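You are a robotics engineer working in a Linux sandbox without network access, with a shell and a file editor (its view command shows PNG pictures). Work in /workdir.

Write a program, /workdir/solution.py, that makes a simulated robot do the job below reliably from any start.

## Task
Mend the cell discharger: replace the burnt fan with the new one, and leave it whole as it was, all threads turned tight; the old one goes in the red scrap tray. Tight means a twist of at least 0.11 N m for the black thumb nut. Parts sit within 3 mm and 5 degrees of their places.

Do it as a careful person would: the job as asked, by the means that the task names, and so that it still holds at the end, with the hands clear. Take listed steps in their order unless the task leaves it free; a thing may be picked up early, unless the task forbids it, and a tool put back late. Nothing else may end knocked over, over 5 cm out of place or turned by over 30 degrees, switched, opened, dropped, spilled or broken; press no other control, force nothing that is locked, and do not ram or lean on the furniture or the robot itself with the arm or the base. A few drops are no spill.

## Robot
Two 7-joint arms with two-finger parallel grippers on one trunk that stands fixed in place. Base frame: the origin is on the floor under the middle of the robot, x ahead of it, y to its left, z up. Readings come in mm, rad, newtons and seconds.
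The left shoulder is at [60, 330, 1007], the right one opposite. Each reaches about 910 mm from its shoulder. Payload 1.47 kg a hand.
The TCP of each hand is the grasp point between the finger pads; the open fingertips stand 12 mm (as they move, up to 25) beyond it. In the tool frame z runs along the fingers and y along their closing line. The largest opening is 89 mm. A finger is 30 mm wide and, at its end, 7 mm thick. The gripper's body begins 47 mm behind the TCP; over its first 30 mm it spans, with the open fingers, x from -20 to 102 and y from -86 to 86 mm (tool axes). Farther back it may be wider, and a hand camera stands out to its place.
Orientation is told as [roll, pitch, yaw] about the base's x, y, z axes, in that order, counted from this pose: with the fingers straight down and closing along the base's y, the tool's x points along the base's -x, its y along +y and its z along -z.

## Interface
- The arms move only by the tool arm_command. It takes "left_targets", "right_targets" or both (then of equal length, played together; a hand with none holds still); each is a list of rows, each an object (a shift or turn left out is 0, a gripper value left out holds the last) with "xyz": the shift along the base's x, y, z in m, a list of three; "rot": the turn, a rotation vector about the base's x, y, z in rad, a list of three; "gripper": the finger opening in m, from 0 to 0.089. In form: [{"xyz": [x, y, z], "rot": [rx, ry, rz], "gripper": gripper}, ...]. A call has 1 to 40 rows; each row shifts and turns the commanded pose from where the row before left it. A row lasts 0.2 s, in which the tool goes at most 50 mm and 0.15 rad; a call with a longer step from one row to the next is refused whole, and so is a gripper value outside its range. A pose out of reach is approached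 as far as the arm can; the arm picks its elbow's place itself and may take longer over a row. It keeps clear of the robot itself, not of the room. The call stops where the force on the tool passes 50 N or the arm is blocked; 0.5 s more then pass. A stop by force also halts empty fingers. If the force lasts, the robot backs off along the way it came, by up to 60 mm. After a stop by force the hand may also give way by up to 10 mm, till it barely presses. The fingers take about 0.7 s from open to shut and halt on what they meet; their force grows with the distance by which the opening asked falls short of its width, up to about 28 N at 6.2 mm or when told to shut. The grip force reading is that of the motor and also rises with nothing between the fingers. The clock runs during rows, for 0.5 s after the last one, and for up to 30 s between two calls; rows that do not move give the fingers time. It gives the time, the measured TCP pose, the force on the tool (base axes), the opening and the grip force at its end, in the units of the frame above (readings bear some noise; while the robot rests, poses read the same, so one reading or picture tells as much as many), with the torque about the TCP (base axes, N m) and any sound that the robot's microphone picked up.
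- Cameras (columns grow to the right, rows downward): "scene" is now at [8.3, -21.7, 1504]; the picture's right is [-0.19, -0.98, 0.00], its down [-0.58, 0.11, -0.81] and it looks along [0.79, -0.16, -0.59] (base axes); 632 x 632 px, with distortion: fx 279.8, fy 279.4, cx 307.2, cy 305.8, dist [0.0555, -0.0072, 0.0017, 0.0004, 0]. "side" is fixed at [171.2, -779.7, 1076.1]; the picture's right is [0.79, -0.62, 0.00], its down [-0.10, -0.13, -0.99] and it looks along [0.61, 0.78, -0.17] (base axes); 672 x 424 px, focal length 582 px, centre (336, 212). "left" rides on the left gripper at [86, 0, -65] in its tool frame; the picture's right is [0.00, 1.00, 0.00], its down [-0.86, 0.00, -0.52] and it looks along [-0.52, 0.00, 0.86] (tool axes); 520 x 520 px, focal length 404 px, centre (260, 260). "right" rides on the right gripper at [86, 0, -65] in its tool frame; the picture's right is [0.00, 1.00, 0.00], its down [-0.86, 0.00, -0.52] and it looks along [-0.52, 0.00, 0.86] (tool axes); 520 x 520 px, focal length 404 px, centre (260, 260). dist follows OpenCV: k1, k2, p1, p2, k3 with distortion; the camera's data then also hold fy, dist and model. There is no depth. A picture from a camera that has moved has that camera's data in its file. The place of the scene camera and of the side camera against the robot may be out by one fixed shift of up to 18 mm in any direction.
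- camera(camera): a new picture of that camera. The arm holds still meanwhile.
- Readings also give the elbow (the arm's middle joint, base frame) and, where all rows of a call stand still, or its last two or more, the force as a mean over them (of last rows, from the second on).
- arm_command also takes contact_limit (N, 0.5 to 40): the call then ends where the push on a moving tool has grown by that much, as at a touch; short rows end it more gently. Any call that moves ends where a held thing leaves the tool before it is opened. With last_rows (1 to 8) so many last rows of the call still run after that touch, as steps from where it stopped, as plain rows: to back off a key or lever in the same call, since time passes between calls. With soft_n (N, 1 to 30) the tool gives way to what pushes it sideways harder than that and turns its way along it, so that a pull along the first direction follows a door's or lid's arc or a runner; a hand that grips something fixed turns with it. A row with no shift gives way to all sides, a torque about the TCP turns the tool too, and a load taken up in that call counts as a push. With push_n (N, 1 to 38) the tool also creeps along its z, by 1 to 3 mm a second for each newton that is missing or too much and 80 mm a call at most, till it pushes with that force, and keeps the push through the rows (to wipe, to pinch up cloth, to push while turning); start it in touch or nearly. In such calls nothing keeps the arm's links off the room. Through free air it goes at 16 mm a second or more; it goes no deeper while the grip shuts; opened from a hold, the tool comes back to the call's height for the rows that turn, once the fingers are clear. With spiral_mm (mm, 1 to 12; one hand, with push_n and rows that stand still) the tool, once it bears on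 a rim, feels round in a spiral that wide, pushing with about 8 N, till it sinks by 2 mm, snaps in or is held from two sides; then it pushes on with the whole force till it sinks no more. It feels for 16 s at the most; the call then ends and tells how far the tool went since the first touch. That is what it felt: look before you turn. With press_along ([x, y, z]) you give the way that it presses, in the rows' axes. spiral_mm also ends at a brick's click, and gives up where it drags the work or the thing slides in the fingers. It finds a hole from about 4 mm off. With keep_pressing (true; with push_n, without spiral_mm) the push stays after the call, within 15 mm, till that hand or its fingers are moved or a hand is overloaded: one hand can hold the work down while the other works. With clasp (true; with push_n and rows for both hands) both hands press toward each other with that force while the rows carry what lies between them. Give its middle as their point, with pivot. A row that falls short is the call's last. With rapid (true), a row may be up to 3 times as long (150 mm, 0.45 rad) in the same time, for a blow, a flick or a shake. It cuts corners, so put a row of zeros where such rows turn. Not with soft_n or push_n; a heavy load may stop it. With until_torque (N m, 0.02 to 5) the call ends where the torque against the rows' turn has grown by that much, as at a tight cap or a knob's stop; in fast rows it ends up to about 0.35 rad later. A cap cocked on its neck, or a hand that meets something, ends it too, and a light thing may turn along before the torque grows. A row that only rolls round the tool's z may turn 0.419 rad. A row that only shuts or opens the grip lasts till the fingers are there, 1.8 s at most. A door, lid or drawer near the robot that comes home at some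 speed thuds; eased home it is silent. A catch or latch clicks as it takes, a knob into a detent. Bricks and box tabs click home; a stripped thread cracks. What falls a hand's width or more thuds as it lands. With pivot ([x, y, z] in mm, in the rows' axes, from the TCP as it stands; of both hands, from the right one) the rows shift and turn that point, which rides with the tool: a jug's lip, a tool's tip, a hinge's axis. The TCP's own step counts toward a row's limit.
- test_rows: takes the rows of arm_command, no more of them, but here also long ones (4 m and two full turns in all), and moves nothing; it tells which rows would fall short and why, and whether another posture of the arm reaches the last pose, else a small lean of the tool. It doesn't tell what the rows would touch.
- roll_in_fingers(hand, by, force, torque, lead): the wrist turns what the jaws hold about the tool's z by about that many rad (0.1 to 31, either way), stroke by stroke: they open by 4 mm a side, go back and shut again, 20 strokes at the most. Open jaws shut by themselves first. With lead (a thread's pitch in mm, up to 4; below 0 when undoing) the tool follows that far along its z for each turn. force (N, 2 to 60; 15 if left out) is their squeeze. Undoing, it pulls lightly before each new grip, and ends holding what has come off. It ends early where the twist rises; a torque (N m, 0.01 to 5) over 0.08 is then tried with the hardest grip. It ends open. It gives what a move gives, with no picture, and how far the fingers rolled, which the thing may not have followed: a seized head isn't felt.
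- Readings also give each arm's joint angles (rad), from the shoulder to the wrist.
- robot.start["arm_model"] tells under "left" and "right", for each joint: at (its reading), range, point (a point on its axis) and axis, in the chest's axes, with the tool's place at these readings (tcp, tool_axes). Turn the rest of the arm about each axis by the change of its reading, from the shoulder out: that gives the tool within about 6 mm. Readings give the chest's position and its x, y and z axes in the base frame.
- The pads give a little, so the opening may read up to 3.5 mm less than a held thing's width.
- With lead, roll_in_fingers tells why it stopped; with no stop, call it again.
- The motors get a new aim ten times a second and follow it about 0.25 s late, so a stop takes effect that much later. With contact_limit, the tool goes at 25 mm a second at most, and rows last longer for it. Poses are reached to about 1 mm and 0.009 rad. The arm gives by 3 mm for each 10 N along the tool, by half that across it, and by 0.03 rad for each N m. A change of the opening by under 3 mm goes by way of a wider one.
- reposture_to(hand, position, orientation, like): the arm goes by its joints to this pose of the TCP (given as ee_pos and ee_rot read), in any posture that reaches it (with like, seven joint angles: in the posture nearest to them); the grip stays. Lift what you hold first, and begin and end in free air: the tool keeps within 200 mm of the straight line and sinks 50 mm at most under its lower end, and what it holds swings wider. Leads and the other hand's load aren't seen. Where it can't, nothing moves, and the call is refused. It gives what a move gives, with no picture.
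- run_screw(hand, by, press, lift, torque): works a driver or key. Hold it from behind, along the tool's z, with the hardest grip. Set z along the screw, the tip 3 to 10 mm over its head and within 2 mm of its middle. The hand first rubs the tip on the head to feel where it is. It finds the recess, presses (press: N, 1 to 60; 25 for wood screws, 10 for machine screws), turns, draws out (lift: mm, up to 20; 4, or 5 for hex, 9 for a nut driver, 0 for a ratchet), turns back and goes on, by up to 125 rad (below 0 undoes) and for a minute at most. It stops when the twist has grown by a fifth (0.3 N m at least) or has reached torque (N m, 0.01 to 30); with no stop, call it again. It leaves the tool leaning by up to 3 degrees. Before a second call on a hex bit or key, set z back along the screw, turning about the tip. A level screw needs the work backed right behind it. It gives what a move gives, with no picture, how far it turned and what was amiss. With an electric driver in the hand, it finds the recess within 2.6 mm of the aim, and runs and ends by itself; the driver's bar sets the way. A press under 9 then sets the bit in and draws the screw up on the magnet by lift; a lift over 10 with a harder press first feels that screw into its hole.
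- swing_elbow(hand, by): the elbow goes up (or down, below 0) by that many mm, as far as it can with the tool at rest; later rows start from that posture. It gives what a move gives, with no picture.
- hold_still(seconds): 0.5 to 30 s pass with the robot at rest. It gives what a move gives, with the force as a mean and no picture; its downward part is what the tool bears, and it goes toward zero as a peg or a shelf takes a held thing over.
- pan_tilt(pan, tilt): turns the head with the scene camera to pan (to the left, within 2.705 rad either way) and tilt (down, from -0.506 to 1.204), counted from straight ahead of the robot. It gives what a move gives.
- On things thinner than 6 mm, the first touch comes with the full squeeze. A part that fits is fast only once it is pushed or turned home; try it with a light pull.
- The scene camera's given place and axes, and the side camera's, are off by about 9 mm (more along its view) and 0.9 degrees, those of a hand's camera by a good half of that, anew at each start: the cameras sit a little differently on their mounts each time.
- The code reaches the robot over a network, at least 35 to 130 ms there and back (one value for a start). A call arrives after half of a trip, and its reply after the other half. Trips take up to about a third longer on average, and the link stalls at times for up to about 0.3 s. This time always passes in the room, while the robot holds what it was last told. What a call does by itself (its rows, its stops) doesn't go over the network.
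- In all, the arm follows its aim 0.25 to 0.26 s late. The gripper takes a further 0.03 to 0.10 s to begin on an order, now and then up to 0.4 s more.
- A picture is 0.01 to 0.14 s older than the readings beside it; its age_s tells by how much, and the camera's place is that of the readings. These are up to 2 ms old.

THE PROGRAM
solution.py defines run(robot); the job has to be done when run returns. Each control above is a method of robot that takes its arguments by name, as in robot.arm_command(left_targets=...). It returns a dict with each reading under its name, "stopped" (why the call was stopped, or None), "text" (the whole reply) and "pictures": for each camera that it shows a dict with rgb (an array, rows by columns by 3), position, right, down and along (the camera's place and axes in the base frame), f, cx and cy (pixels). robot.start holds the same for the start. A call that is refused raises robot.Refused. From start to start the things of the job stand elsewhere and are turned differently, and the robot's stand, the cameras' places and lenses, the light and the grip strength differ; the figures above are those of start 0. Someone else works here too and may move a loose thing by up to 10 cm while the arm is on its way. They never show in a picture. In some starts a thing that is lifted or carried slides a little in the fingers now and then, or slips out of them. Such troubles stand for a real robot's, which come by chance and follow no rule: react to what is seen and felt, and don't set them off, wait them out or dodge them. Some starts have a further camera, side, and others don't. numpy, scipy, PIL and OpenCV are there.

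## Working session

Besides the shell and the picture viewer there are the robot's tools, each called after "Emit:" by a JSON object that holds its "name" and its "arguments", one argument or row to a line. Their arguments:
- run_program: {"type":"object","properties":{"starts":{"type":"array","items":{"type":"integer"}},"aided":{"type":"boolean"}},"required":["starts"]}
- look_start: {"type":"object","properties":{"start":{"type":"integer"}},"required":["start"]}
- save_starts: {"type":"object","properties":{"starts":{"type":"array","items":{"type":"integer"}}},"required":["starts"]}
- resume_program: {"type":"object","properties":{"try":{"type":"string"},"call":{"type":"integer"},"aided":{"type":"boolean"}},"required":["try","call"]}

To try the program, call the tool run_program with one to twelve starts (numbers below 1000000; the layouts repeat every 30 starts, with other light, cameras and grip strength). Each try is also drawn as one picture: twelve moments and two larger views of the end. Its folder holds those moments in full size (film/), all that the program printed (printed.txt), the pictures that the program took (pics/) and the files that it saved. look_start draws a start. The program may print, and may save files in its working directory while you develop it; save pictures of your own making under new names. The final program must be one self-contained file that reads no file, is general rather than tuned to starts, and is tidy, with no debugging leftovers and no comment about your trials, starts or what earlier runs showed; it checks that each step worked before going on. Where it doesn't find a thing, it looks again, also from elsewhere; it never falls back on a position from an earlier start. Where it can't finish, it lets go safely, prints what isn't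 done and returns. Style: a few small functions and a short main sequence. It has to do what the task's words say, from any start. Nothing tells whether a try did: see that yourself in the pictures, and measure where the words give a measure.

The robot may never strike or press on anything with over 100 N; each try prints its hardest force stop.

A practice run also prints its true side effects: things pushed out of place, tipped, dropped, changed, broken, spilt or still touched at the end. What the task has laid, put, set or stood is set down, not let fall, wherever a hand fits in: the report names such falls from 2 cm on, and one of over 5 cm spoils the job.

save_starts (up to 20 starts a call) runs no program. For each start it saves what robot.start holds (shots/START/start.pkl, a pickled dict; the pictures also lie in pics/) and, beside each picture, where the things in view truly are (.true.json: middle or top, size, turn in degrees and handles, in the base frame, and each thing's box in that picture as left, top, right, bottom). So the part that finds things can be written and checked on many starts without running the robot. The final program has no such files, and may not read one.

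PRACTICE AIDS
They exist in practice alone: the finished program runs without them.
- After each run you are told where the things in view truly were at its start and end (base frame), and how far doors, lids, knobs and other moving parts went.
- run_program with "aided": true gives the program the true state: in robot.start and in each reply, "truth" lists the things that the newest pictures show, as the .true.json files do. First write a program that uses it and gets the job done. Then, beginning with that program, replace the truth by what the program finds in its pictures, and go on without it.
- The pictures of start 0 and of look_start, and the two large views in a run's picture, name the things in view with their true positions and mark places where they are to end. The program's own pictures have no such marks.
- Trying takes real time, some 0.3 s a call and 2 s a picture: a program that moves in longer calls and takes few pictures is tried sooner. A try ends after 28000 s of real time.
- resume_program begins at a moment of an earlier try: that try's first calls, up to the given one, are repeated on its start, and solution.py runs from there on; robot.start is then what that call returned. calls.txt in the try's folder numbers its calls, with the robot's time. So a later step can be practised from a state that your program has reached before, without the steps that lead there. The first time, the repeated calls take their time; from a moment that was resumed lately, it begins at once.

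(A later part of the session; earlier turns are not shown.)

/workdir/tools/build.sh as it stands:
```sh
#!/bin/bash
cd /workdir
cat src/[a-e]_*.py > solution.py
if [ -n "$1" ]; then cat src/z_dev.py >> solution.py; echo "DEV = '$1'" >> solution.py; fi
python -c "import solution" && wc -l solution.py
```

```bash
cd /workdir; cat src/c_vision.py
```

```text
# ---------------------------------------------------------------- seeing

MOUNT = pose([86.3, 0, -64.8], Rot.from_euler('zy', [np.pi / 2, -0.5433]).as_matrix())
LYING = np.array([5, 5, 0, 0, 0, 0.1])   # how far a fit may shift and turn a part
ROLLING = np.array([5, 5, 0, 0, 0, 0.5])
SINKING = np.array([0, 0, 5, 0, 0, 0])
LOOSE = np.array([5, 5, 5, 0.1, 0.1, 0.1])


class View:
    """A picture of the hand's camera; `skew` is how that camera sits off its nominal mount."""

    def __init__(self, picture, skew):
        axes = np.array([picture[name] for name in ('right', 'down', 'along')]).T
        self.told = pose(picture['position'], Rot.from_matrix(axes).as_matrix())
        self.camera, self.tool = self.told @ skew, self.told @ inv(MOUNT)
        self.rgb = np.asarray(picture['rgb'], np.float32)
        self.f, self.centre = picture['f'], np.array([picture['cx'], picture['cy']]) - 0.5
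        self.tinted = cache(lambda tint: self.rgb @ np.float32(tint))

    def pixels(self, frame, points):
        rays = carried(inv(self.camera) @ frame, points)
        return rays[..., :2] / np.maximum(rays[..., 2:], 1) * self.f + self.centre

    def shows(self, pixels):
        return (abs(pixels - self.centre) < self.centre - 4).all(-1)

    def plan(self, frame, half, step=1.0):
        """The picture laid flat on the frame's xy plane (rows along x), and each cell's pixel."""
        steps = np.arange(-half, half + step / 2, step)
        pixels = self.pixels(frame, grid(steps, steps, [0])[:, :, 0]).astype(np.float32)
        flat = cv2.remap(self.rgb, pixels, None, cv2.INTER_LINEAR, borderMode=cv2.BORDER_REPLICATE)
        return flat, pixels


def trace(view, thing, frame, reach):
    """Finds each of the thing's edges within `reach` mm of where the frame puts it."""
    eye = (inv(frame) @ view.camera)[:3, 3]
    points, normals, tangents = thing.contour(eye)
    pixel = norm(eye) / view.f
    steps = np.arange(-reach - 3 * pixel, reach + 3 * pixel, pixel / 4)
    samples = (points[:, None, None] + normals[:, None, None] * steps[:, None, None]
               + tangents[:, None, None] * np.array([[-0.4], [0], [0.4]]))
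    shades = map_coordinates(view.tinted(thing.tint), view.pixels(frame, samples).T[::-1],
                             order=1, mode='nearest')
    fall = -4 * gaussian_filter1d(shades.mean(0).T, 3, order=1)
    if not thing.turns and upright(frame):
        fall = abs(fall)  # a nut's hole may then look light or dark
    rows, peak = np.arange(len(points)), (fall * np.exp(-0.5 * (steps / reach) ** 2)).argmax(1)
    around = np.clip(peak[:, None] + np.arange(-6, 7), 0, len(steps) - 1)
    mass = np.maximum(fall[rows[:, None], around] - 0.6 * fall[rows, peak][:, None], 1e-6)
    found = points + normals * ((mass * steps[around]).sum(1) / mass.sum(1))[:, None]
    pixels = view.pixels(frame, found)
    across = unit(view.pixels(frame, found + 0.1 * tangents) - pixels)[:, ::-1] * [1, -1]
    weight = np.clip((fall[rows, peak] - 1.5) / 8, 0, 1) * view.shows(pixels)
    return points, pixels, across, weight


def misses(view, frame, traced, scale):
    """Each edge's miss in the picture, in units of `scale` pixels, with strays capped."""
    points, pixels, across, weight = traced
    miss = ((view.pixels(frame, points) - pixels) * across).sum(1) / scale
    return weight * miss / np.hypot(1, miss)


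def fit(view, thing, guess, slack=LYING, reach=2.0):
    """The thing's frame near the guess, and the share of its edges that the picture bears out."""
    change, slack = np.zeros(6), slack * [1, 1, 1, 1, 1, thing.turns > 0 or not upright(guess)]

    def moved(x):
        return level(*guess[:3, 3]) @ twist(x * slack) @ level(*-guess[:3, 3]) @ guess

    for reach in np.geomspace(reach, 0.8, 3 + int(reach / 3)):
        traced = trace(view, thing, moved(change), reach)
        change = least_squares(lambda x: np.r_[misses(view, moved(x), traced, reach), x], change,
                               ftol=1e-4).x
    frame, weight = moved(change), traced[3]
    return frame, np.mean((weight > 0.3) & (abs(misses(view, frame, traced, 1)) < 0.7 * weight))


def refit(view, thing, guesses, slack, others=()):
    """The best fit within the slack, unless a tilt or another pose is borne out far better."""
    plain = [fit(view, thing, guess, slack, 3) for guess in guesses]
    odd = [fit(view, thing, frame, LOOSE, 3) for frame, _ in plain]
    odd += [fit(view, thing, other, ROLLING, 3) for other in others]
    return best(plain + [(frame, share - 0.15) for frame, share in odd], 0.3)


def blobs(view, thing, around, radius):
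    """Places on a level plane where the thing's round pattern shows, the likeliest first."""
    outer, shades = np.array(thing.bands).T
    size = int(outer[-1])
    distance = norm(grid(*[np.arange(-size, size + 1.0)] * 2), axis=-1)
    window = np.float32(distance <= size)
    pattern = np.float32(np.r_[shades, 0][np.searchsorted(outer, distance)])
    pattern = (pattern - pattern[window > 0].mean()) * window
    flat, pixels = view.plan(raised(level(*around[:3, 3]), -thing.blur), radius + size)
    flat = flat @ np.float32(thing.tint)
    mean, power = (cv2.filter2D(flat ** n, -1, window / window.sum()) for n in (1, 2))
    score = cv2.filter2D(flat, -1, pattern) / np.sqrt(np.maximum(power - mean ** 2, 0) + 100)
    score = (score * view.shows(pixels))[size:-size, size:-size] / norm(pattern) / norm(window)
    peaks = np.argwhere((score > 0.25) & (score == cv2.dilate(score, np.ones((15, 15)))))
    peaks = sorted(peaks, key=lambda peak: -score[tuple(peak)])[:5]
    return [around[:3, 3] + [*(peak - radius), 0] for peak in peaks]


def sightings(view, thing, around, radius, slack=LYING):
    """Fits of the thing, lying about level with `around` and within `radius` of it."""
    for place in blobs(view, thing, around, radius):
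        turns = np.arange(-np.pi, np.pi, 0.3) / thing.turns if thing.turns else [0]
        guess = max((level(*place, yaw_of(around) + turn) for turn in turns),
                    key=lambda turned: trace(view, thing, turned, 0.7 + thing.blur)[3].sum())
        frame, share = fit(view, thing, guess, slack, 2 + thing.blur)
        yield frame, share
        for fallen in thing.fallen(guess) if 0.25 < share < 0.85 else []:
            frame, share = fit(view, thing, fallen, ROLLING, 2.5)
            yield frame, share - 0.08


def tray_sightings(view, tray, around, radius):
    """Red patches of the tray's size; the less of that size shows, the lower their share."""
    half = radius + 90
    flat, pixels = view.plan(raised(level(*around[:3, 3]), -10), half)
    red = np.uint8(view.shows(pixels) & (flat[..., 0] > 1.7 * flat[..., 1:].max(-1) + 8))
    for patch in cv2.findContours(red.T.copy(), cv2.RETR_EXTERNAL, cv2.CHAIN_APPROX_SIMPLE)[0]:
        (x, y), sides, angle = cv2.minAreaRect(patch)
        if cv2.contourArea(patch) > 3000:
            yaw = np.radians(angle + 90 * (sides[0] > sides[1]))
            yield (level(*around[:3, 3]) @ level(x - half, y - half, 0, yaw),
                   1 - norm(np.sort(sides) - [114, 134]) / 40)


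def best(fits, least=0.5):
    """The frame that is borne out best, or None."""
    frame, share = max(fits, key=lambda found: found[1], default=(None, 0))
    return frame if share >= least else None


def read_fan(view, frame):
    """The fan's frame turned so that its print stands as the burnt fan's did."""
    x, y = np.moveaxis(grid(*[np.arange(-8, 8.1, 0.25)] * 2), -1, 0)
    inside = np.hypot(x, y) < 8.5
    lines = (abs(x - 2.6) < 1.6) & (abs(y) < 7.3) | (abs(x + 4) < 2) & (abs(y) < 5.5)
    turns = [frame @ level(yaw=k * np.pi / 2) for k in range(4)]
    return min(turns, key=lambda turned: np.corrcoef(
        view.plan(turned, 8, 0.25)[0].sum(-1)[inside], lines[inside])[0, 1])


def calibrate(guard, fits):
    """The camera's skew and the guard's frame that explain all its (view, frame) fits together."""
    if len(fits) < 7:
        raise Trouble('the guard shows in too few pictures')
    traces = [(view, trace(view, guard, frame, 0.8)) for view, frame in fits]
    start = level(*fits[0][1][:3, 3], yaw_of(fits[0][1]))

    def cost(x, scale):
        for view, _ in traces:
            view.camera = view.told @ twist(x[:6])
        frame = start @ level(*x[6:])
        return np.concatenate([misses(view, frame, traced, scale) for view, traced in traces])

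    x = np.zeros(10)
    for scale in (30, 3, 1):
        x = least_squares(cost, x, args=(scale,), x_scale='jac').x
    if np.median(abs(cost(x, 1))) > 0.5:
        raise Trouble('the pictures of the guard do not agree')
    return twist(x[:6]), start @ level(*x[6:])


def bare_wood(views, centre, half, step):
    """Cells of the bench around `centre` that some view shows as light, warm and smooth."""
    wood = False
    for view in views:
        flat, pixels = view.plan(centre, half, step)
        red, green, blue = np.log(cv2.blur(flat, (3, 3)) + 4).transpose(2, 0, 1)
        warmth, grain = red - blue, cv2.blur(abs(green - cv2.blur(green, (9, 9))), (7, 7))
        warm = view.shows(pixels) & (warmth > 0.1) & (warmth < 0.8) & (red > green - 0.03)
        light = warm & (green >= np.percentile(green[warm], 65))
        warmth, shade = warmth - np.median(warmth[light]), green - np.median(green[light])
        wood |= warm & (warmth > -0.14) & (warmth < 0.2) & (shade - 10 * grain.clip(max=0.025) > -0.45)
    return cv2.morphologyEx(np.uint8(wood), cv2.MORPH_OPEN, np.ones((7, 7)))
```

```bash
cd /workdir; cat src/d_hand.py
```

```text
# ---------------------------------------------------------------- the hand

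SHOULDER = np.array([60.0, -330.0, 1007.0])
HOME, ALOFT = pose([560, -250, 1000], attitude(0)), pose([650, -250, 1250], attitude(0, 1.55))
POSTURE = [0.16, 0.1, 0, 1.8, 0, 1.25, 0.16]  # elbow up, and room in all joints
STILL = {'xyz': [0, 0, 0]}
STANCES = [(0, 0), (0, 7), (0, -7), (0.3, 0), (0.55, 0), (0.8, 0)]  # a grip's lean and forward shift
RIGHTING = [((0, 8), 0), ((0.8, 0), np.pi), ((0.3, 3), 0), ((0.55, 0), np.pi), ((0, 0), np.pi)]


def bearing(frame):
    return np.arctan2(*(frame[:2, 3] - SHOULDER[:2])[::-1])


def tilt_and_heading(frame):
    """Splits tool axes into a turn about the vertical and a tilt (rotation vector) after it."""
    axis = np.cross([0, 0, -1], frame[:3, 2])
    tilt = axis * np.arctan2(norm(axis), -frame[2, 2]) / max(norm(axis), 1e-9)
    return tilt, yaw_of(Rot.from_rotvec(-tilt).as_matrix() @ frame[:3, :3])


def fingertip(opening):
    """How far the fingertips stand beyond the TCP."""
    return np.sqrt(55 ** 2 - (opening / 2 - 9.5) ** 2) - 30


def grasp(part, lean=None):
    """The tool's pose in the frame of the part that it holds."""
    lean = part.lean if lean is None else lean
    axes, corner = attitude(0, lean), 15 * np.sin(lean)
    return pose([corner, 0, corner - part.depth] - axes[:, 2] * fingertip(part.width), axes)


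def grips(part):
    """Ways to take a loose part, the handiest first: the hand's turn against it, and the tool's pose."""
    turns = np.radians([0, 90, -90, 180] if part.turns else [0, 30, -30, 60, -60, 90, -90, 135, -135])
    stand, ways = part.frame, list(product([(part.lean, 0)] + STANCES, turns))
    if not (part.turns or upright(stand)):
        stand, ways = part.standing(), RIGHTING + ways
    return [(turn, stand @ level(yaw=turn) @ level(ahead) @ grasp(part, lean))
            for (lean, ahead), turn in ways]


def in_reach(tool):
    wrist = carried(tool, [0, 0, -230])
    turn = wrap(bearing(pose(wrist)) - tilt_and_heading(tool)[1])
    return norm(wrist - SHOULDER) < 712 and abs(turn) < 2.7


def clearance(tool, opening, points):
    """The gap between the points and the hand, whose shape is taken as a few boxes."""
    side = opening / 2
    boxes = np.array([[-16, 16, side + 11, -10, 24], [-17, 17, side + 32, -47, -10],
                      [-25, 25, 88, -100, -45], [0, 104, 40, -100, -45],
                      [-50, 50, 50, -190, -77], [-120, 120, 120, -320, -190]])
    x, y, z = carried(inv(tool), points).T[..., None]
    back, front, wide, top, bottom = boxes.T
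    return np.max([back - x, x - front, abs(y) - wide, top - z, z - bottom], axis=0).min()


class Hand:
    def __init__(self, robot):
        self.robot, self.reply, self.skew = robot, robot.start, np.eye(4)
        self.held = None  # the part in the fingers
        self.hold = None  # its frame in the tool's

    def reading(self, name):
        return np.array(self.reply['right_' + name])

    @property
    def tool(self):
        turn = Rot.from_euler('xyz', self.reading('ee_rot')).as_matrix()
        return pose(self.reading('ee_pos'), turn @ attitude(np.pi))

    def above(self, goal):
        return self.tool[2, 3] - goal[2, 3]

    def look(self):
        return View(self.robot.camera(camera='right')['pictures']['right'], self.skew)

    def call(self, control, **arguments):
        """Runs a control, keeps track of the held part and tells why the call stopped."""
        try:
            self.reply = getattr(self.robot, control)(**arguments)
        except self.robot.Refused as refusal:
            raise Trouble(f'the robot refused: {refusal}') from None
        part = self.held
        if part:
            part.frame = self.tool @ self.hold
            if self.reading('opening') < part.narrowest - 8:
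                self.held, part.frame = None, raised(part.frame, -200)
                raise Trouble(f'the {part.name} left the fingers')
        return self.reply['stopped']

    def rows(self, start, goal, step):
        """Rows along a straight line; the wrist turns the way in which its last joint has room."""
        (tilt, heading), (goal_tilt, goal_heading) = map(tilt_and_heading, (start, goal))
        shift, tip, turn = goal[:3, 3] - start[:3, 3], goal_tilt - tilt, wrap(goal_heading - heading)
        if abs(turn) > 0.2:
            joint = self.reading('joint angles')[6] + bearing(goal) - bearing(start)
            turn = joint - wrap(joint - turn)
        tip, turn = tip * (norm(tip) > 0.012), turn * (abs(turn) > 0.005)
        count = int(max(norm(shift) / step, (abs(turn) + norm(tip)) / 0.14)) + 1
        stages = [Rot.from_rotvec(tilt + tip * share) * Rot.from_euler('z', turn * share)
                  for share in np.linspace(0, 1, count + 1)]
        return [{'xyz': (shift / count / 1000).tolist(), 'rot': (b * a.inv()).as_rotvec().tolist()}
                for a, b in zip(stages, stages[1:])]

    def move(self, goal, step=40.0, opening=None, touch=None, start=None):
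        """Goes to the goal. With `touch` (N) it stops at a touch and tells whether it did."""
        step = min(step, 20) if self.held else step
        rows = self.rows(self.tool if start is None else start, goal, step) + [STILL] * 2
        if opening:
            rows[0]['gripper'] = opening / 1000
        limit = {'contact_limit': touch} if touch else {}
        for first in range(0, len(rows), 40):
            stopped = self.call('arm_command', right_targets=rows[first:first + 40], **limit)
            if stopped and touch:
                return True
            if stopped:
                raise Trouble(f'the arm stopped: {stopped}')
        if norm(self.tool[:3, 3] - goal[:3, 3]) > 15:
            raise Trouble('the arm fell short')
        return False

    def approach(self, goal, **how):
        if self.move(goal, touch=10, **how):
            raise Trouble('something is in the way of the hand')

    def settle(self, goal, within=0.5):
        """Closes in on a near goal; the camera's pose reads more finely than the tool's."""
        for _ in range(5):
            now = self.look().tool
            miss = goal[:3, 3] - now[:3, 3]
            if norm(miss * [1, 1, 0.7]) < within:
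                return
            self.approach(pose(now[:3, 3] + 0.8 * miss, goal[:3, :3]), step=3, start=now)

    def rise(self, height):
        if self.tool[2, 3] < height - 20:
            self.move(raised(self.tool, height - self.tool[2, 3]))

    def travel(self, goal, height, opening=None):
        """Up to the height, across, and down to the goal; a steep lean may flip the wrist in rows."""
        if max(self.tool[2, 2], goal[2, 2]) > -np.cos(0.7):
            with suppress(Trouble):
                self.rise(height + 50)
                self.swing(raised(goal, max(height + 50 - goal[2, 3], 0)))
        self.rise(height)
        self.move(raised(goal, max(height - goal[2, 3], 0)), opening=opening)
        if goal[2, 3] < height - 1:
            self.approach(goal, step=5)

    def open(self, opening):
        self.held = None
        self.call('arm_command', right_targets=[{'gripper': opening / 1000}])

    def shut_on(self, part):
        self.call('arm_command', right_targets=[{'gripper': 0.0}])
        if not part.narrowest - 4.5 < self.reading('opening') < part.width + 2.5:
            self.open(part.width + 14)
            raise Trouble(f'the fingers missed the {part.name}')

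    def check_hold(self, view):
        """Measures again how the part sits in the fingers, in case it slid; False if it can't."""
        expected = view.tool @ self.hold
        frame = refit(view, self.held, [raised(expected, z) for z in (0, -4, -8)], SINKING)
        if frame is not None and norm(frame - expected) > 0.5:
            self.hold = inv(view.tool) @ frame
        return frame is not None

    def roll(self, by, **limit):
        """Turns the nut between the fingers, and tells what stopped it."""
        lead = float(np.sign(by)) * PITCH
        return self.call('roll_in_fingers', hand='right', by=by, force=30, lead=lead, **limit) or ''

    def unscrew(self):
        return any('come off' in self.roll(-31) for _ in range(5))

    def tighten(self):
        """Runs the nut down till the twist rises, and till it also stands a harder twist."""
        return any(all('torque asked for' in self.roll(by, torque=torque)
                       for by, torque in ((31, 0.15), (0.8, 0.2))) for _ in range(6))

    def swing(self, goal):
        """Goes to a goal in free air by the joints."""
        turn = Rot.from_matrix(goal[:3, :3] @ attitude(np.pi).T).as_euler('xyz')
        self.call('reposture_to', hand='right', position=goal[:3, 3].tolist(),
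                  orientation=turn.tolist(), like=POSTURE)

    def home(self):
        """To a place high over the near edge of the bench; a flipped wrist unwinds aloft."""
        try:
            self.swing(HOME)
        except Trouble:
            self.swing(ALOFT)
            self.swing(HOME)

    def clear_left_arm(self):
        way = np.array([330, 400, 1090]) - self.reply['left_ee_pos']
        count = int(norm(way) / 40) + 1
        self.call('arm_command', left_targets=[{'xyz': (way / count / 1000).tolist()}] * count)
```

```bash
cd /workdir; cat src/e_job.py; cat src/z_dev.py
```

```text
# ---------------------------------------------------------------- the bench

SURVEY = [pose([620, y, 1050], attitude(0, 0.54)) for y in (-160, 60, -380)]
MAP_HALF, MAP_STEP = 440, 2
OVER_STACK = pose([0, 0, 38], attitude(0))
TRAVEL = 52  # how high above the guard the hand moves about


class Bench(Things):
    """What is known of the bench, and the ways of looking for things on it."""

    def __init__(self, robot):
        super().__init__()
        self.hand, self.device = Hand(robot), level(680, -120, 848)
        self.floor = self.room = self.slope = None
        self.taken, self.barred = [], []  # places that turned out not to be free, grips that failed

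    def go(self, goal, opening=None):
        """Takes the hand to the goal by a way that clears the stack."""
        self.hand.travel(goal, self.device[2, 3] + TRAVEL, opening)

    def rest(self):
        self.hand.rise(self.device[2, 3] + TRAVEL)
        with suppress(Trouble):
            self.go(HOME)
        self.hand.home()

    def look_from(self, goal):
        self.go(goal, None if self.hand.held else 88)
        return self.hand.look()

    def look_down_on(self, frame):
        """A picture straight down, with the place clear of the fingers if the arm reaches so far."""
        above = level(*frame[:2, 3], self.device[2, 3] + 70, bearing(frame))
        poses = (above @ pose([-back, 0, 0], attitude(0, 0.54)) for back in range(110, 900, 20))
        return self.look_from(next(filter(in_reach, poses)))

    def lying(self, thing, frame, on=BENCH):
        """The frame set level on the bench, or on something else."""
        return level(*frame[:2, 3], self.device[2, 3] + on + thing.height, yaw_of(frame))

    def on_stack(self, part):
        x, y, z = (inv(self.device) @ part.frame)[:3, 3]
        return np.hypot(x, y) < 45 and z > -25

    def map_bench(self, views):
        """Notes the free room, and whatever stands behind the bare wood as a steep slope."""
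        self.floor = level(*self.device[:2, 3], self.device[2, 3] + BENCH)
        wood = bare_wood(views, self.floor, MAP_HALF, MAP_STEP)
        self.room = cv2.distanceTransform(wood, cv2.DIST_L2, 5) * MAP_STEP
        steps = np.arange(-MAP_HALF, MAP_HALF + 1, MAP_STEP)
        far = maximum_filter1d(np.where(wood, steps[:, None], -MAP_HALF).max(0), 35)
        self.slope = carried(self.floor, [(x + rise / 1.4, y, rise) for x, y in zip(far[::5], steps[::5])
                                          for rise in range(0, 270, 15) if x > 60])

    def obstacles(self, but):
        """Points on and under the tops of all known things."""
        across = np.linspace(-1, 1, 9)
        tops = [(self.device, grid(55 * across, np.arange(-60, 111, 10), [BOX_TOP])),
                (self.device, grid(28 * across, 28 * across, [14])),
                (self.tray.frame, np.array(self.tray.edges)[:, :3])]
        tops += [(part.frame, grid(across, across, [0]) * part.width / 2)
                 for part in self.parts if part is not but and not self.on_stack(part)]
        points = np.vstack([carried(*top).reshape(-1, 3) for top in tops])
        points = np.vstack([points - [0, 0, depth] for depth in range(0, 120, 12)])
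        return np.vstack([self.slope, points[points[:, 2] > self.floor[2, 3] + 8]])

    def free_places(self, part):
        """Places on bare wood, with room for the fingers, the best first."""
        cells = np.argwhere(self.room[::5, ::5] > 20) * 5
        places = carried(self.floor, np.c_[cells * MAP_STEP - MAP_HALF, np.zeros(len(cells))])
        need = 22 + 0.42 * part.width
        margins = [self.room[tuple(cells.T)] - need - 5, 690 - norm((places - SHOULDER)[:, :2], axis=1)]
        margins += [norm(places[:, :2] - other.frame[:2, 3], axis=1) - need - 0.8 * other.width
                    for other in self.parts if other is not part and not self.on_stack(other)]
        margins += [norm(places[:, :2] - place[:2, 3], axis=1) - 2 * need for place in self.taken]
        score = np.min(margins, axis=0).clip(max=12) - 0.04 * norm(places - self.floor[:3, 3], axis=1)
        return [level(*places[k]) for k in np.argsort(-score)[:300] if score[k] > -25]

    def fits_in(self, tool, part, points, gap=6):
        above = raised(tool, self.device[2, 3] + TRAVEL - tool[2, 3])
        return in_reach(tool) and in_reach(above) and clearance(tool, part.width + 14, points) > gap

    def may_be(self, part, frame, view):
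        """Whether a sighting can be the part: something bears it, and it is not another part."""
        x, y, z = (inv(self.device) @ frame)[:3, 3]
        sight = unit(frame[:3, 3] - view.camera[:3, 3])
        for other in self.parts:
            if other is not part and other.frame is not None:
                gap = (other.frame - frame)[:3, 3]
                twin = other.width == part.width and norm(np.cross(sight, gap)) < 0.8 * part.width
                if twin or norm(gap / [15, 15, 6]) < 1:
                    return False
        on_box = z < BOX_TOP + 30 and abs(x) < 60 and abs(y - 25) < 90
        return z < BENCH + 30 or on_box or np.hypot(x, y) < 45

    def search(self, thing, heights):
        """Looks where the thing was last, then all over the bench, and closely at what may be it."""
        finder = tray_sightings if thing is self.tray else sightings

        def seen(view, around, radius):
            return [(frame, share) for on in heights
                    for frame, share in finder(view, thing, self.lying(thing, around, on), radius)
                    if thing not in self.parts or self.may_be(thing, frame, view)]

        def places():
            yield thing.frame, 130
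            for goal in SURVEY + [goal @ level(-40, 70, yaw=0.5) for goal in SURVEY]:
                view = self.look_from(goal)
                yield best(seen(view, view.camera, 260), 0.4), 25

        found = []
        for place, radius in places():
            if place is not None:
                view = self.look_down_on(place)
                found += [(read_fan(view, frame) if thing is self.fan else frame, share)
                          for frame, share in seen(view, place, radius)]
            if best(found, 0.6) is not None:
                break
        if best(found) is None:
            raise Trouble(f'the {thing.name} is not to be seen')
        thing.frame = best(found)

    def over_stack(self):
        """Brings the hand over the stack, takes the device's place from its label anew."""
        riders = [(part, inv(self.device) @ part.frame) for part in self.parts
                  if part is not self.hand.held and self.on_stack(part)]
        for _ in range(3):
            view = self.look_from(self.device @ OVER_STACK)
            self.label.frame = self.device @ self.label.seat
            frame = best([fit(view, self.label, self.label.frame, reach=6)], 0.65)
            if frame is None:
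                self.search(self.label, [self.label.seat[2, 3]])
            else:
                self.label.frame = frame
            self.device = self.label.frame @ inv(self.label.seat)
            for part, place in riders:
                part.frame = self.device @ place
            if apart(view.tool, self.device) < 8:
                return view
        raise Trouble('the discharger does not stay put')

    def seated(self, part, within=1.5):
        """Whether a picture shows the part in its place on the device."""
        view = self.over_stack()
        seat = self.device @ part.seat
        frame = best([fit(view, part, seat)], 0.35)
        if frame is None or apart(frame, seat) > within:
            return False
        part.frame = seat if part in self.nuts else frame
        return True

    def find(self, part):
        if not (self.on_stack(part) and self.seated(part, 5)):
            self.search(part, [BENCH, BOX_TOP, part.seat[2, 3] - part.height, STUD_TOP])


# ---------------------------------------------------------------- the steps

def circle_guard(bench):
    """Pictures of the guard from several sides, slants and offsets."""
    for turn, lean, roll, side in ((0, 0.5, 0, 45), (1.2, 0.15, 0, 0), (0.4, 0.2, -0.3, -30),
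                                   (-0.4, 0.2, 0.3, 30), (-1.2, 0.15, 0, 0), (0, 0.1, 0, -40)):
        axes = attitude(turn, lean, roll)
        yield bench.look_from(bench.device @ pose(axes @ [0, side, -68], axes))


def rough_sightings(view, guard, around, radius):
    """Fits of the guard at several heights, since the camera is not yet calibrated."""
    return [found for height in (0, -6, 6, -12, 12)
            for found in sightings(view, guard, raised(around, height), radius, LOOSE)]


def survey(bench):
    """Finds the device, calibrates the camera on its guard, and maps the bench."""
    hand, guard = bench.hand, bench.guard
    hand.clear_left_arm()
    hand.home()
    views = [bench.look_from(goal) for goal in SURVEY]
    frame = best((found for view in views for found in rough_sightings(
        view, guard, level(*view.camera[:2, 3], bench.device[2, 3]), 200)), 0.45)
    if frame is None:
        raise Trouble('the discharger is not to be seen')
    bench.device = level(*frame[:2, 3], bench.device[2, 3], yaw_of(frame))
    fits = [(view, best(rough_sightings(view, guard, bench.device, 30), 0.45))
            for view in [*circle_guard(bench), *views]]
    hand.skew, bench.device = calibrate(guard, [pair for pair in fits if pair[1] is not None])
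    view = bench.look_from(bench.device @ OVER_STACK)
    device = best([fit(view, guard, bench.device)], 0.45)
    label = best([fit(view, bench.label, bench.device @ bench.label.seat)])
    if device is None or label is None:
        raise Trouble('the discharger is not where it was')
    bench.device, bench.label.seat = device, inv(device) @ label
    for part in (*bench.nuts, guard, bench.filter, bench.burnt):
        part.frame = device @ part.seat
    for view in views:
        view.camera = view.told @ hand.skew
    bench.map_bench(views)
    for thing, finder in ((bench.fan, sightings), (bench.tray, tray_sightings)):
        thing.frame = best(found for view in views for found in finder(
            view, thing, bench.lying(thing, view.camera), 260))
        if thing.frame is None:
            bench.search(thing, [BENCH])


def choose_grip(bench, part):
    """The handiest grip for which there is room, and which has not failed before."""
    if not part.turns and upright(part.frame):
        part.frame = level(*part.frame[:3, 3], yaw_of(bench.device))
    if bench.on_stack(part) and upright(part.frame):
        return grasp(part)
    points, gaps = bench.obstacles(part), [-30] if bench.on_stack(part) else [6, 0, -5]
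    for gap, (turn, tool) in product(gaps, grips(part)):
        camera = carried(tool, MOUNT[:3, 3])
        if all(norm(camera - old) > 5 for old in bench.barred) and bench.fits_in(tool, part, points, gap):
            bench.barred.append(camera)
            if not part.turns and upright(part.frame):
                part.frame = part.frame @ level(yaw=turn)
            return inv(part.frame) @ tool
    raise Trouble(f'the hand cannot get at the {part.name}')


def hover(bench, part):
    """Brings the open fingers over the part and aims anew from there; gives the grip."""
    for _ in range(3):
        grip, before = choose_grip(bench, part), part.frame
        bench.go(raised(before, part.depth + 12) @ grip, part.width + 14)
        if bench.on_stack(part):
            return grip
        view, stand = bench.hand.look(), before if part.turns else part.standing()
        frame = refit(view, part, [before], LYING, [stand] + part.fallen(stand))
        if frame is None:
            break
        part.frame = frame
        if frame[:3, 2] @ before[:3, 2] > 0.9:
            return grip
    raise Trouble(f'the {part.name} is not as it was seen')


def close_in(hand, part, goal):
    """Lowers the open fingers around the part."""
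    hand.settle(raised(goal, part.depth + 5), 1.5)
    if hand.move(goal, step=2.5, touch=4):
        short = hand.above(goal)
        if short > 0.4 * part.depth:
            raise Trouble(f'something is in the way of the fingers at the {part.name}')
        goal = raised(goal, short + 0.5)
    hand.settle(goal, 0.7)


def pick_up(bench, part):
    """Finds the part, grips or unscrews it, notes how it sits in the fingers and lifts it."""
    bench.find(part)
    hand, stacked, grip = bench.hand, bench.on_stack(part), hover(bench, part)
    close_in(hand, part, part.frame @ grip)
    if part in bench.nuts and apart(part.frame, bench.device @ part.seat) < 5:
        if not hand.unscrew():
            raise Trouble('the nut does not come off')
        hand.held, hand.hold = part, inv(grip)
    else:
        hand.shut_on(part)
        view = hand.look()
        frame = best([fit(view, part, part.frame, reach=4)], 0.3)
        hand.held, hand.hold = part, inv(view.tool) @ (part.frame if frame is None else frame)
    top = bench.device[2, 3] + STUD_TOP + 12 + part.height if stacked else part.frame[2, 3] + 10
    hand.move(raised(hand.tool, top - (hand.tool @ hand.hold)[2, 3]), step=2.5)
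    bench.barred.clear()


def take(bench, part):
    """Gets the part squarely into the fingers, by way of a handier place if need be."""
    for _ in range(5):
        pick_up(bench, part)
        error = bench.hand.hold @ grasp(part)
        if Rot.from_matrix(error[:3, :3]).magnitude() < 0.2 and norm(error[:2, 3]) < 5:
            return
        park(bench, part)
    raise Trouble(f'the {part.name} cannot be gripped squarely')


def set_down(bench, part, place):
    """Lowers the held part till it stands, and lets go."""
    hand = bench.hand
    bench.taken.append(place)
    bench.go(raised(place, 32) @ inv(hand.hold))
    early = 10 * len(bench.taken) + (0 if hand.check_hold(hand.look()) else 6)
    goal = place @ inv(hand.hold)
    stands = hand.move(raised(goal, 8), step=4, touch=4) or hand.move(raised(goal, -12), step=1.5, touch=3)
    if not stands or hand.above(goal) > early:
        raise Trouble(f'the {part.name} does not stand where it should')
    bench.taken.pop()
    hand.open(part.width + 10)
    hand.move(raised(hand.tool, 30), step=8)


def park(bench, part):
    """Sets the held part, as upright as the hand can, on a place where it can be gripped squarely."""
    hand, points = bench.hand, bench.obstacles(part)
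    lean = wrap(np.arctan2(hand.hold[0, 2], -hand.hold[2, 2]) - 0.7) + 0.7
    axes = attitude(0, np.clip(lean, -0.1, 1.2)) @ hand.hold[:3, :3]
    headings = yaw_of(bench.device) + np.array([0, 0.6, -0.6, 1.2, -1.2])
    for gap, place, heading in product((12, 2), bench.free_places(part), headings):
        place = bench.lying(part, place @ level(yaw=heading))
        stand = place if part.turns else part.resting(place, axes)
        if all(bench.fits_in(tool, part, points, gap) for tool in (stand @ inv(hand.hold), place @ grasp(part))):
            return set_down(bench, part, stand)
    raise Trouble(f'there is no room for the {part.name}')


def take_off(bench, part):
    pick_up(bench, part)
    park(bench, part)
    if part in bench.nuts:
        bench.rest()


def scrap(bench, part):
    """Lays the burnt fan in the tray; the leaning hand reaches farther."""
    hand, tray = bench.hand, bench.tray
    bench.search(tray, [BENCH])
    take(bench, part)
    points, middle = bench.obstacles(part), bench.lying(part, tray.frame, TRAY_FLOOR)[:3, 3]
    places = (level(*middle, bearing(tray.frame) + turn) @ twist([-back, 0, 24 * tilt, 0, -tilt, 0])
              for tilt, back, turn in product((0, 0.2, 0.4), (0, 15), (0, 0.3, -0.3, 0.6, -0.6)))
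    place = next((place for place in places if bench.fits_in(place @ inv(hand.hold), part, points, -6)), None)
    if place is None:
        raise Trouble('the tray is out of reach')
    set_down(bench, part, place)
    bench.search(tray, [BENCH])
    bench.search(part, [TRAY_FLOOR])
    if apart(part.frame, tray.frame) > 45:
        raise Trouble('the burnt fan is not in the tray')


def slip_on(bench, part, short=0.0):
    """Lowers the held part over the studs, to `short` mm above its seat, and lets go."""
    hand = bench.hand
    if not hand.check_hold(bench.over_stack()):
        raise Trouble(f'the {part.name} sits askew in the fingers')
    seat = raised(bench.device @ part.seat, short)
    over = raised(seat, STUD_TOP + 3 + part.height - part.seat[2, 3] - short)
    hand.move(over @ inv(hand.hold))
    hand.settle(over @ inv(hand.hold), 0.45)
    hand.move(raised(seat, -2) @ inv(hand.hold), step=1.5, touch=3)

    def is_down():
        return hand.check_hold(hand.look()) and hand.above(seat @ inv(hand.hold)) < 1.3

    if not is_down():
        hand.call('arm_command', right_targets=[STILL] * 5, push_n=8, spiral_mm=3)
        if not is_down():
            hand.move(raised(hand.tool, 8 - hand.above(over @ inv(hand.hold))), step=2.5)
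            raise Trouble(f'the {part.name} does not go onto the studs')
    hand.open(part.width + 12)


def put_on(bench, part):
    take(bench, part)
    slip_on(bench, part)
    bench.hand.move(raised(bench.hand.tool, 30), step=8)
    if not bench.seated(part):
        raise Trouble(f'the {part.name} does not sit in its place')


def screw_on(bench, nut):
    hand = bench.hand
    take(bench, nut)
    slip_on(bench, nut, THREAD)
    hand.settle(bench.lying(nut, nut.frame, THREAD + 0.5) @ grasp(nut), 0.7)
    tight = hand.tighten()
    hand.move(raised(hand.tool, 25), step=8)
    bench.rest()
    if not (bench.seated(nut) and tight):
        raise Trouble('the nut is not screwed down tight')


def persist(bench, step, *parts):
    """Runs a step; after trouble it begins anew, with an empty hand, from what it then finds."""
    for attempt in range(8):
        try:
            if attempt:
                bench.rest()
            if bench.hand.held:
                park(bench, bench.hand.held)
            step(bench, *parts)
            return True
        except Trouble as trouble:
            print(f'{step.__name__}: {trouble}')
    return False


def withdraw(bench):
    """Takes the hand away; a part without a place is first stood on whatever is below it."""
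    hand = bench.hand
    if not persist(bench, Bench.rest) and hand.held:
        with suppress(Trouble):
            hand.move(raised(hand.tool, bench.floor[2, 3] - hand.held.frame[2, 3]), step=4, touch=4)
        hand.open(88)
        persist(bench, Bench.rest)


def run(robot):
    bench = Bench(robot)
    steps = [(survey,), *((take_off, part) for part in (*bench.nuts, bench.guard, bench.filter)),
             (scrap, bench.burnt), *((put_on, part) for part in (bench.fan, bench.filter, bench.guard)),
             *((screw_on, nut) for nut in bench.nuts)]
    while steps and persist(bench, *steps[0]):
        steps.pop(0)
    withdraw(bench)
    for step, *parts in steps:
        print('Not done:', step.__name__, *(part.name for part in parts))


# ======== development logging
import re as _re, traceback as _tb, inspect as _ins, time as _time
np.set_printoptions(precision=2, suppress=True, linewidth=250)
def log(*a):
    with open('log.txt', 'a') as f: print(*a, file=f)
import warnings; warnings.simplefilter('ignore')
def _show(T): return None if T is None else np.r_[T[:3, 3], Rot.from_matrix(T[:3, :3]).as_euler('xyz', degrees=True)]
def _who(): return '>'.join([f.function for f in _ins.stack(0)[2:9] if f.function[0] not in '_<' and f.function not in ('persist', 'run', 'call', 'w')][:4][::-1])
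_N = [0, 0]
_call0, _look0, _best0, _check0, _persist0, _run0, _over0, _above0 = Hand.call, Hand.look, best, Hand.check_hold, persist, run, Bench.over_stack, Hand.above
def _call(s, control, **kw):
    try: return _call0(s, control, **kw)
    finally:
        r = s.reply; _N[0] += 1
        ex = [_re.sub(r'the force on the tool changed.*', 'touch', l)[:220] for l in r['text'].split('\n') if not l.startswith(('left_', 'right_', 'chest', 'head', 'time_s', 'strokes', 'right joints', 'left joints'))]
        log(f'#{_N[0]}', _who(), *[f'{a}={b}' for a, b in kw.items() if a in ('contact_limit', 'by', 'torque', 'push_n')], r['right_ee_pos'], r['right_ee_rot'], 'F', r['right_ft_force'], 'o', r['right_opening'], 'j', *[round(r['right_joint angles'][k], 1) for k in (2, 4, 6)], 't', r['time_s'], *ex)
def _look(s):
    v = _look0(s); _N[0] += 1; _N[1] += 1; log(f'#{_N[0]}', _who(), f'PIC{_N[1]}', v.tool[:3, 3]); return v
def best(fits, least=0.5):
    fits = list(fits); top = sorted(fits, key=lambda f: -f[1]); log('   FIT', _who(), *[f'{_show(f[0])} s{f[1]:.2f}' for f in top[:1]], [round(float(f[1]), 2) for f in top[1:4]]); return _best0(fits, least)
def _check(s, view):
    old = s.hold; r = _check0(s, view)
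    if s.hold is not old: log('   SLID', s.held.name, _show(inv(old) @ s.hold))
    return r
def _above(s, goal):
    r = _above0(s, goal); log('   ABOVE', _who(), f'{r:.1f}'); return r
def _over(s):
    v = _over0(s); log('   DEVICE', _show(s.device)); return v
def persist(b, step, *a):
    log('==STEP', step.__name__, *[p.name for p in a])
    r = _persist0(b, step, *a)
    if step is survey and r:
        log('   SKEW', _show(b.hand.skew), 'label', _show(b.label.seat))
        cv2.imwrite('room.png', np.uint8(np.clip(b.room * 3 + 60 * (b.room > 0), 0, 255))[::-1, ::-1])
        import pickle; pickle.dump(dict(skew=b.hand.skew, device=b.device, label=b.label.seat, room=b.room, slope=b.slope, floor=b.floor, fan=b.fan.frame, tray=b.tray.frame), open('state.pkl', 'wb'))
        if DEV == 'survey': raise KeyboardInterrupt
    return r
def _init(s, *a): log('!!TROUBLE', *a); Exception.__init__(s, *a)
Trouble.__init__ = _init
Hand.call, Hand.look, Hand.check_hold, Bench.over_stack, Hand.above = _call, _look, _check, _over, _above
def _drop(b, nut, lean, turn, height):
    take(b, nut); h = b.hand; points = b.obstacles(nut)
    for place in b.free_places(nut)[5:]:
        stand = nut.tipped(b.lying(nut, place @ level(yaw=bearing(place) + turn)), -lean); tool = raised(stand, height) @ inv(h.hold)
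        if b.fits_in(tool, nut, points, 25): break
    b.go(tool); h.open(40); h.move(raised(h.tool, 60)); nut.frame = b.lying(nut, nut.frame)
    r = h.robot.camera(camera='scene'); log('DROPPED', lean, turn, height, [(t['centre'], t['tilt']) for t in r.get('truth', []) if 'nut' in t['name'] and t['centre'][2] < 850])
def _nutdrop(robot):
    b = Bench(robot); nut = b.nuts[0]; persist(b, survey)
    for a in ((1.35, 0, 14), (0.3, 0, 50), (0.6, 0.3, 50), (0.9, -0.3, 40), (0, 0, 100), (0.4, 0, 100)):
        if not persist(b, lambda b, n: _drop(b, n, *a), nut): break
    persist(b, screw_on, nut); withdraw(b)
def run(robot):
    try: (_nutdrop if DEV == 'nutdrop' else _run0)(robot)
    except KeyboardInterrupt: pass
    except Exception: log(_tb.format_exc()); print(_tb.format_exc()[-400:])
```

```bash
cd /workdir; cp -r src src_023; tools/build.sh full; cat tools/plan.py; timeout 500 python tools/plan.py 013 2>&1 | tail -30; cat tools/ev.sh; cat tools/stats.py
```

```text
1049 solution.py
import sys,glob,pickle,json,time; sys.path.insert(0,'/workdir')
for f in sorted(glob.glob('/workdir/src/[a-e]_*.py')): exec(open(f).read())
np.set_printoptions(precision=0,suppress=True,linewidth=200)
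def show(T): return np.r_[T[:3,3],Rot.from_matrix(T[:3,:3]).as_euler('xyz',degrees=True)]
class R: start={}
ims=[]
for d in sorted(glob.glob(f'runs/{sys.argv[1]}_start*'),key=lambda s:int(s.split('start')[1])):
    s=pickle.load(open(d+'/state.pkl','rb')); b=Bench(R); b.device,b.room,b.slope,b.floor=s['device'],s['room'],s['slope'],s['floor']; b.fan.frame,b.tray.frame=s['fan'],s['tray']
    for p in b.parts[:-1]: p.frame=b.device@p.seat
    im=cv2.cvtColor(np.uint8(np.clip(b.room*2+60*(b.room>0),0,200)),cv2.COLOR_GRAY2BGR)
    px=lambda p:tuple(int(v) for v in ((p[:2]-b.floor[:2,3]+MAP_HALF)/MAP_STEP)[::-1])
    def set_down(b,part,place):
        part.frame=place; cv2.circle(im,px(place[:3,3]),int(part.width*.3),{b.fan:(255,0,255),b.burnt:(255,0,0)}.get(part,(0,255,255)),2)
        if part is b.burnt and apart(place,b.tray.frame)<30: out.append('tray pitch%d turn%d'%(show(place)[4],np.degrees(yaw_of(place)-bearing(b.tray.frame))))
    def pick_up(b,part):
        grip=choose_grip(b,part); b.barred.clear(); b.hand.hold=inv(grip)
        if norm(grip-grasp(part))>.01: out.append('%s lean%.2f turn%d'%(part.name[:3],norm(tilt_and_heading(grip)[0]),np.degrees(tilt_and_heading(grip)[1])))
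    b.find=lambda p:None; b.search=lambda *a:None; b.rest=lambda:None; out=[]
    for p in b.slope[b.slope[:,2]<b.floor[2,3]+1]: cv2.circle(im,px(p),1,(0,0,255),-1)
    t=time.time()
    try:
        for p in b.parts[:4]: take_off(b,p)
        take_off(b,b.burnt); scrap(b,b.burnt)
        b.fan.frame=b.fan.frame@level(yaw=np.pi/2*(len(ims)%4))
        for p in (b.fan,b.filter,b.guard,*b.nuts): take(b,p); p.frame=b.device@p.seat
    except Trouble as t2: out.append(str(t2))
    print(d[5:],'%.1fs'%(time.time()-t),out)
    ims.append(im[::-1,::-1][40:380,60:420])
ims+=[0*ims[0]]*(-len(ims)%4)
cv2.imwrite('v/a.png',np.vstack([np.hstack(ims[k:k+4]) for k in range(0,len(ims),4)]))
013_start0 0.2s ['tray pitch0 turn0', 'new lean0.30 turn89']
013_start2 0.3s ['tray pitch0 turn0', 'new lean0.30 turn0']
013_start3 0.2s ['tray pitch0 turn0', 'new lean0.55 turn-89']
013_start5 0.2s ['tray pitch0 turn0']
013_start10 0.1s ['tray pitch0 turn0']
013_start14 0.2s ['tray pitch0 turn0', 'new lean0.30 turn0']
013_start18 0.1s ['tray pitch0 turn0']
013_start20 0.1s ['tray pitch0 turn0', 'new lean0.30 turn180']
013_start24 0.3s ['tray pitch0 turn0', 'new lean0.80 turn180']
013_start27 0.1s ['tray pitch0 turn0']
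013_start28 0.1s ['tray pitch0 turn0']
013_start29 0.1s ['tray pitch0 turn0']
#!/bin/bash
# ev.sh run from_regex count : events only
sed -n "/$2/,\$p" /workdir/runs/$1/log.txt | grep -E "DROPPED|TROUBLE|seen|close_in>refit|SLID|ABOVE|stopped|reach|shut_on|STEP|home" | sed 's/F \[[^]]*\] //; s/ t [0-9.]*//; s/   FIT [a-z_>]*>/FIT /; s/  */ /g; s/right hand out of reach, approached as far as the arm can://; s/(1 is at the shoulder)//; s/(right hand)//; s/(the readings.*//; s/; the commanded.*//' | cut -c1-${4:-190} | head -${3:-40}
import sys,glob,re,collections
import numpy as np
S=collections.defaultdict(list)
for d in sorted(glob.glob(f'/workdir/runs/{sys.argv[1]}_start*'),key=lambda s:int(s.split('start')[1])):
    step=''; out=[]
    for l in open(d+'/log.txt'):
        if l.startswith('==STEP'): step=l.split()[1][:6]+' '+l.split()[-1]
        if m:=re.match(r'\s+FIT (\S+) \[.*?\] s(\S+)',l):
            who='>'.join(m.group(1).split('>')[-2:])
            if 'survey' not in m.group(1): S[who+' '+(step.split()[-1] if 'over_stack' not in who else '')].append(float(m.group(2)))
        if m:=re.match(r'\s+ABOVE (\S+) (\S+)',l): S['ABOVE '+m.group(1).split('>')[-1]+' '+step.split()[-1]].append(float(m.group(2)))
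        if 'SLID' in l: out.append(step+' slid'+re.sub(r'\s+',' ',l[l.index('['):].strip()))
        if 'push_n' in l: out.append(step+' SPIRAL')
        if 'TROUBLE' in l: out.append(step+' !!'+l[10:].strip())
    print(d.split('start')[1],'; '.join(out)[:int(sys.argv[2]) if len(sys.argv)>2 else 600])
if len(sys.argv)>3:
  for k in sorted(S): v=np.array(S[k]); print('%-40s n%d'%(k,len(v)),np.round(np.percentile(v,[0,10,50,90,100]),2))
```

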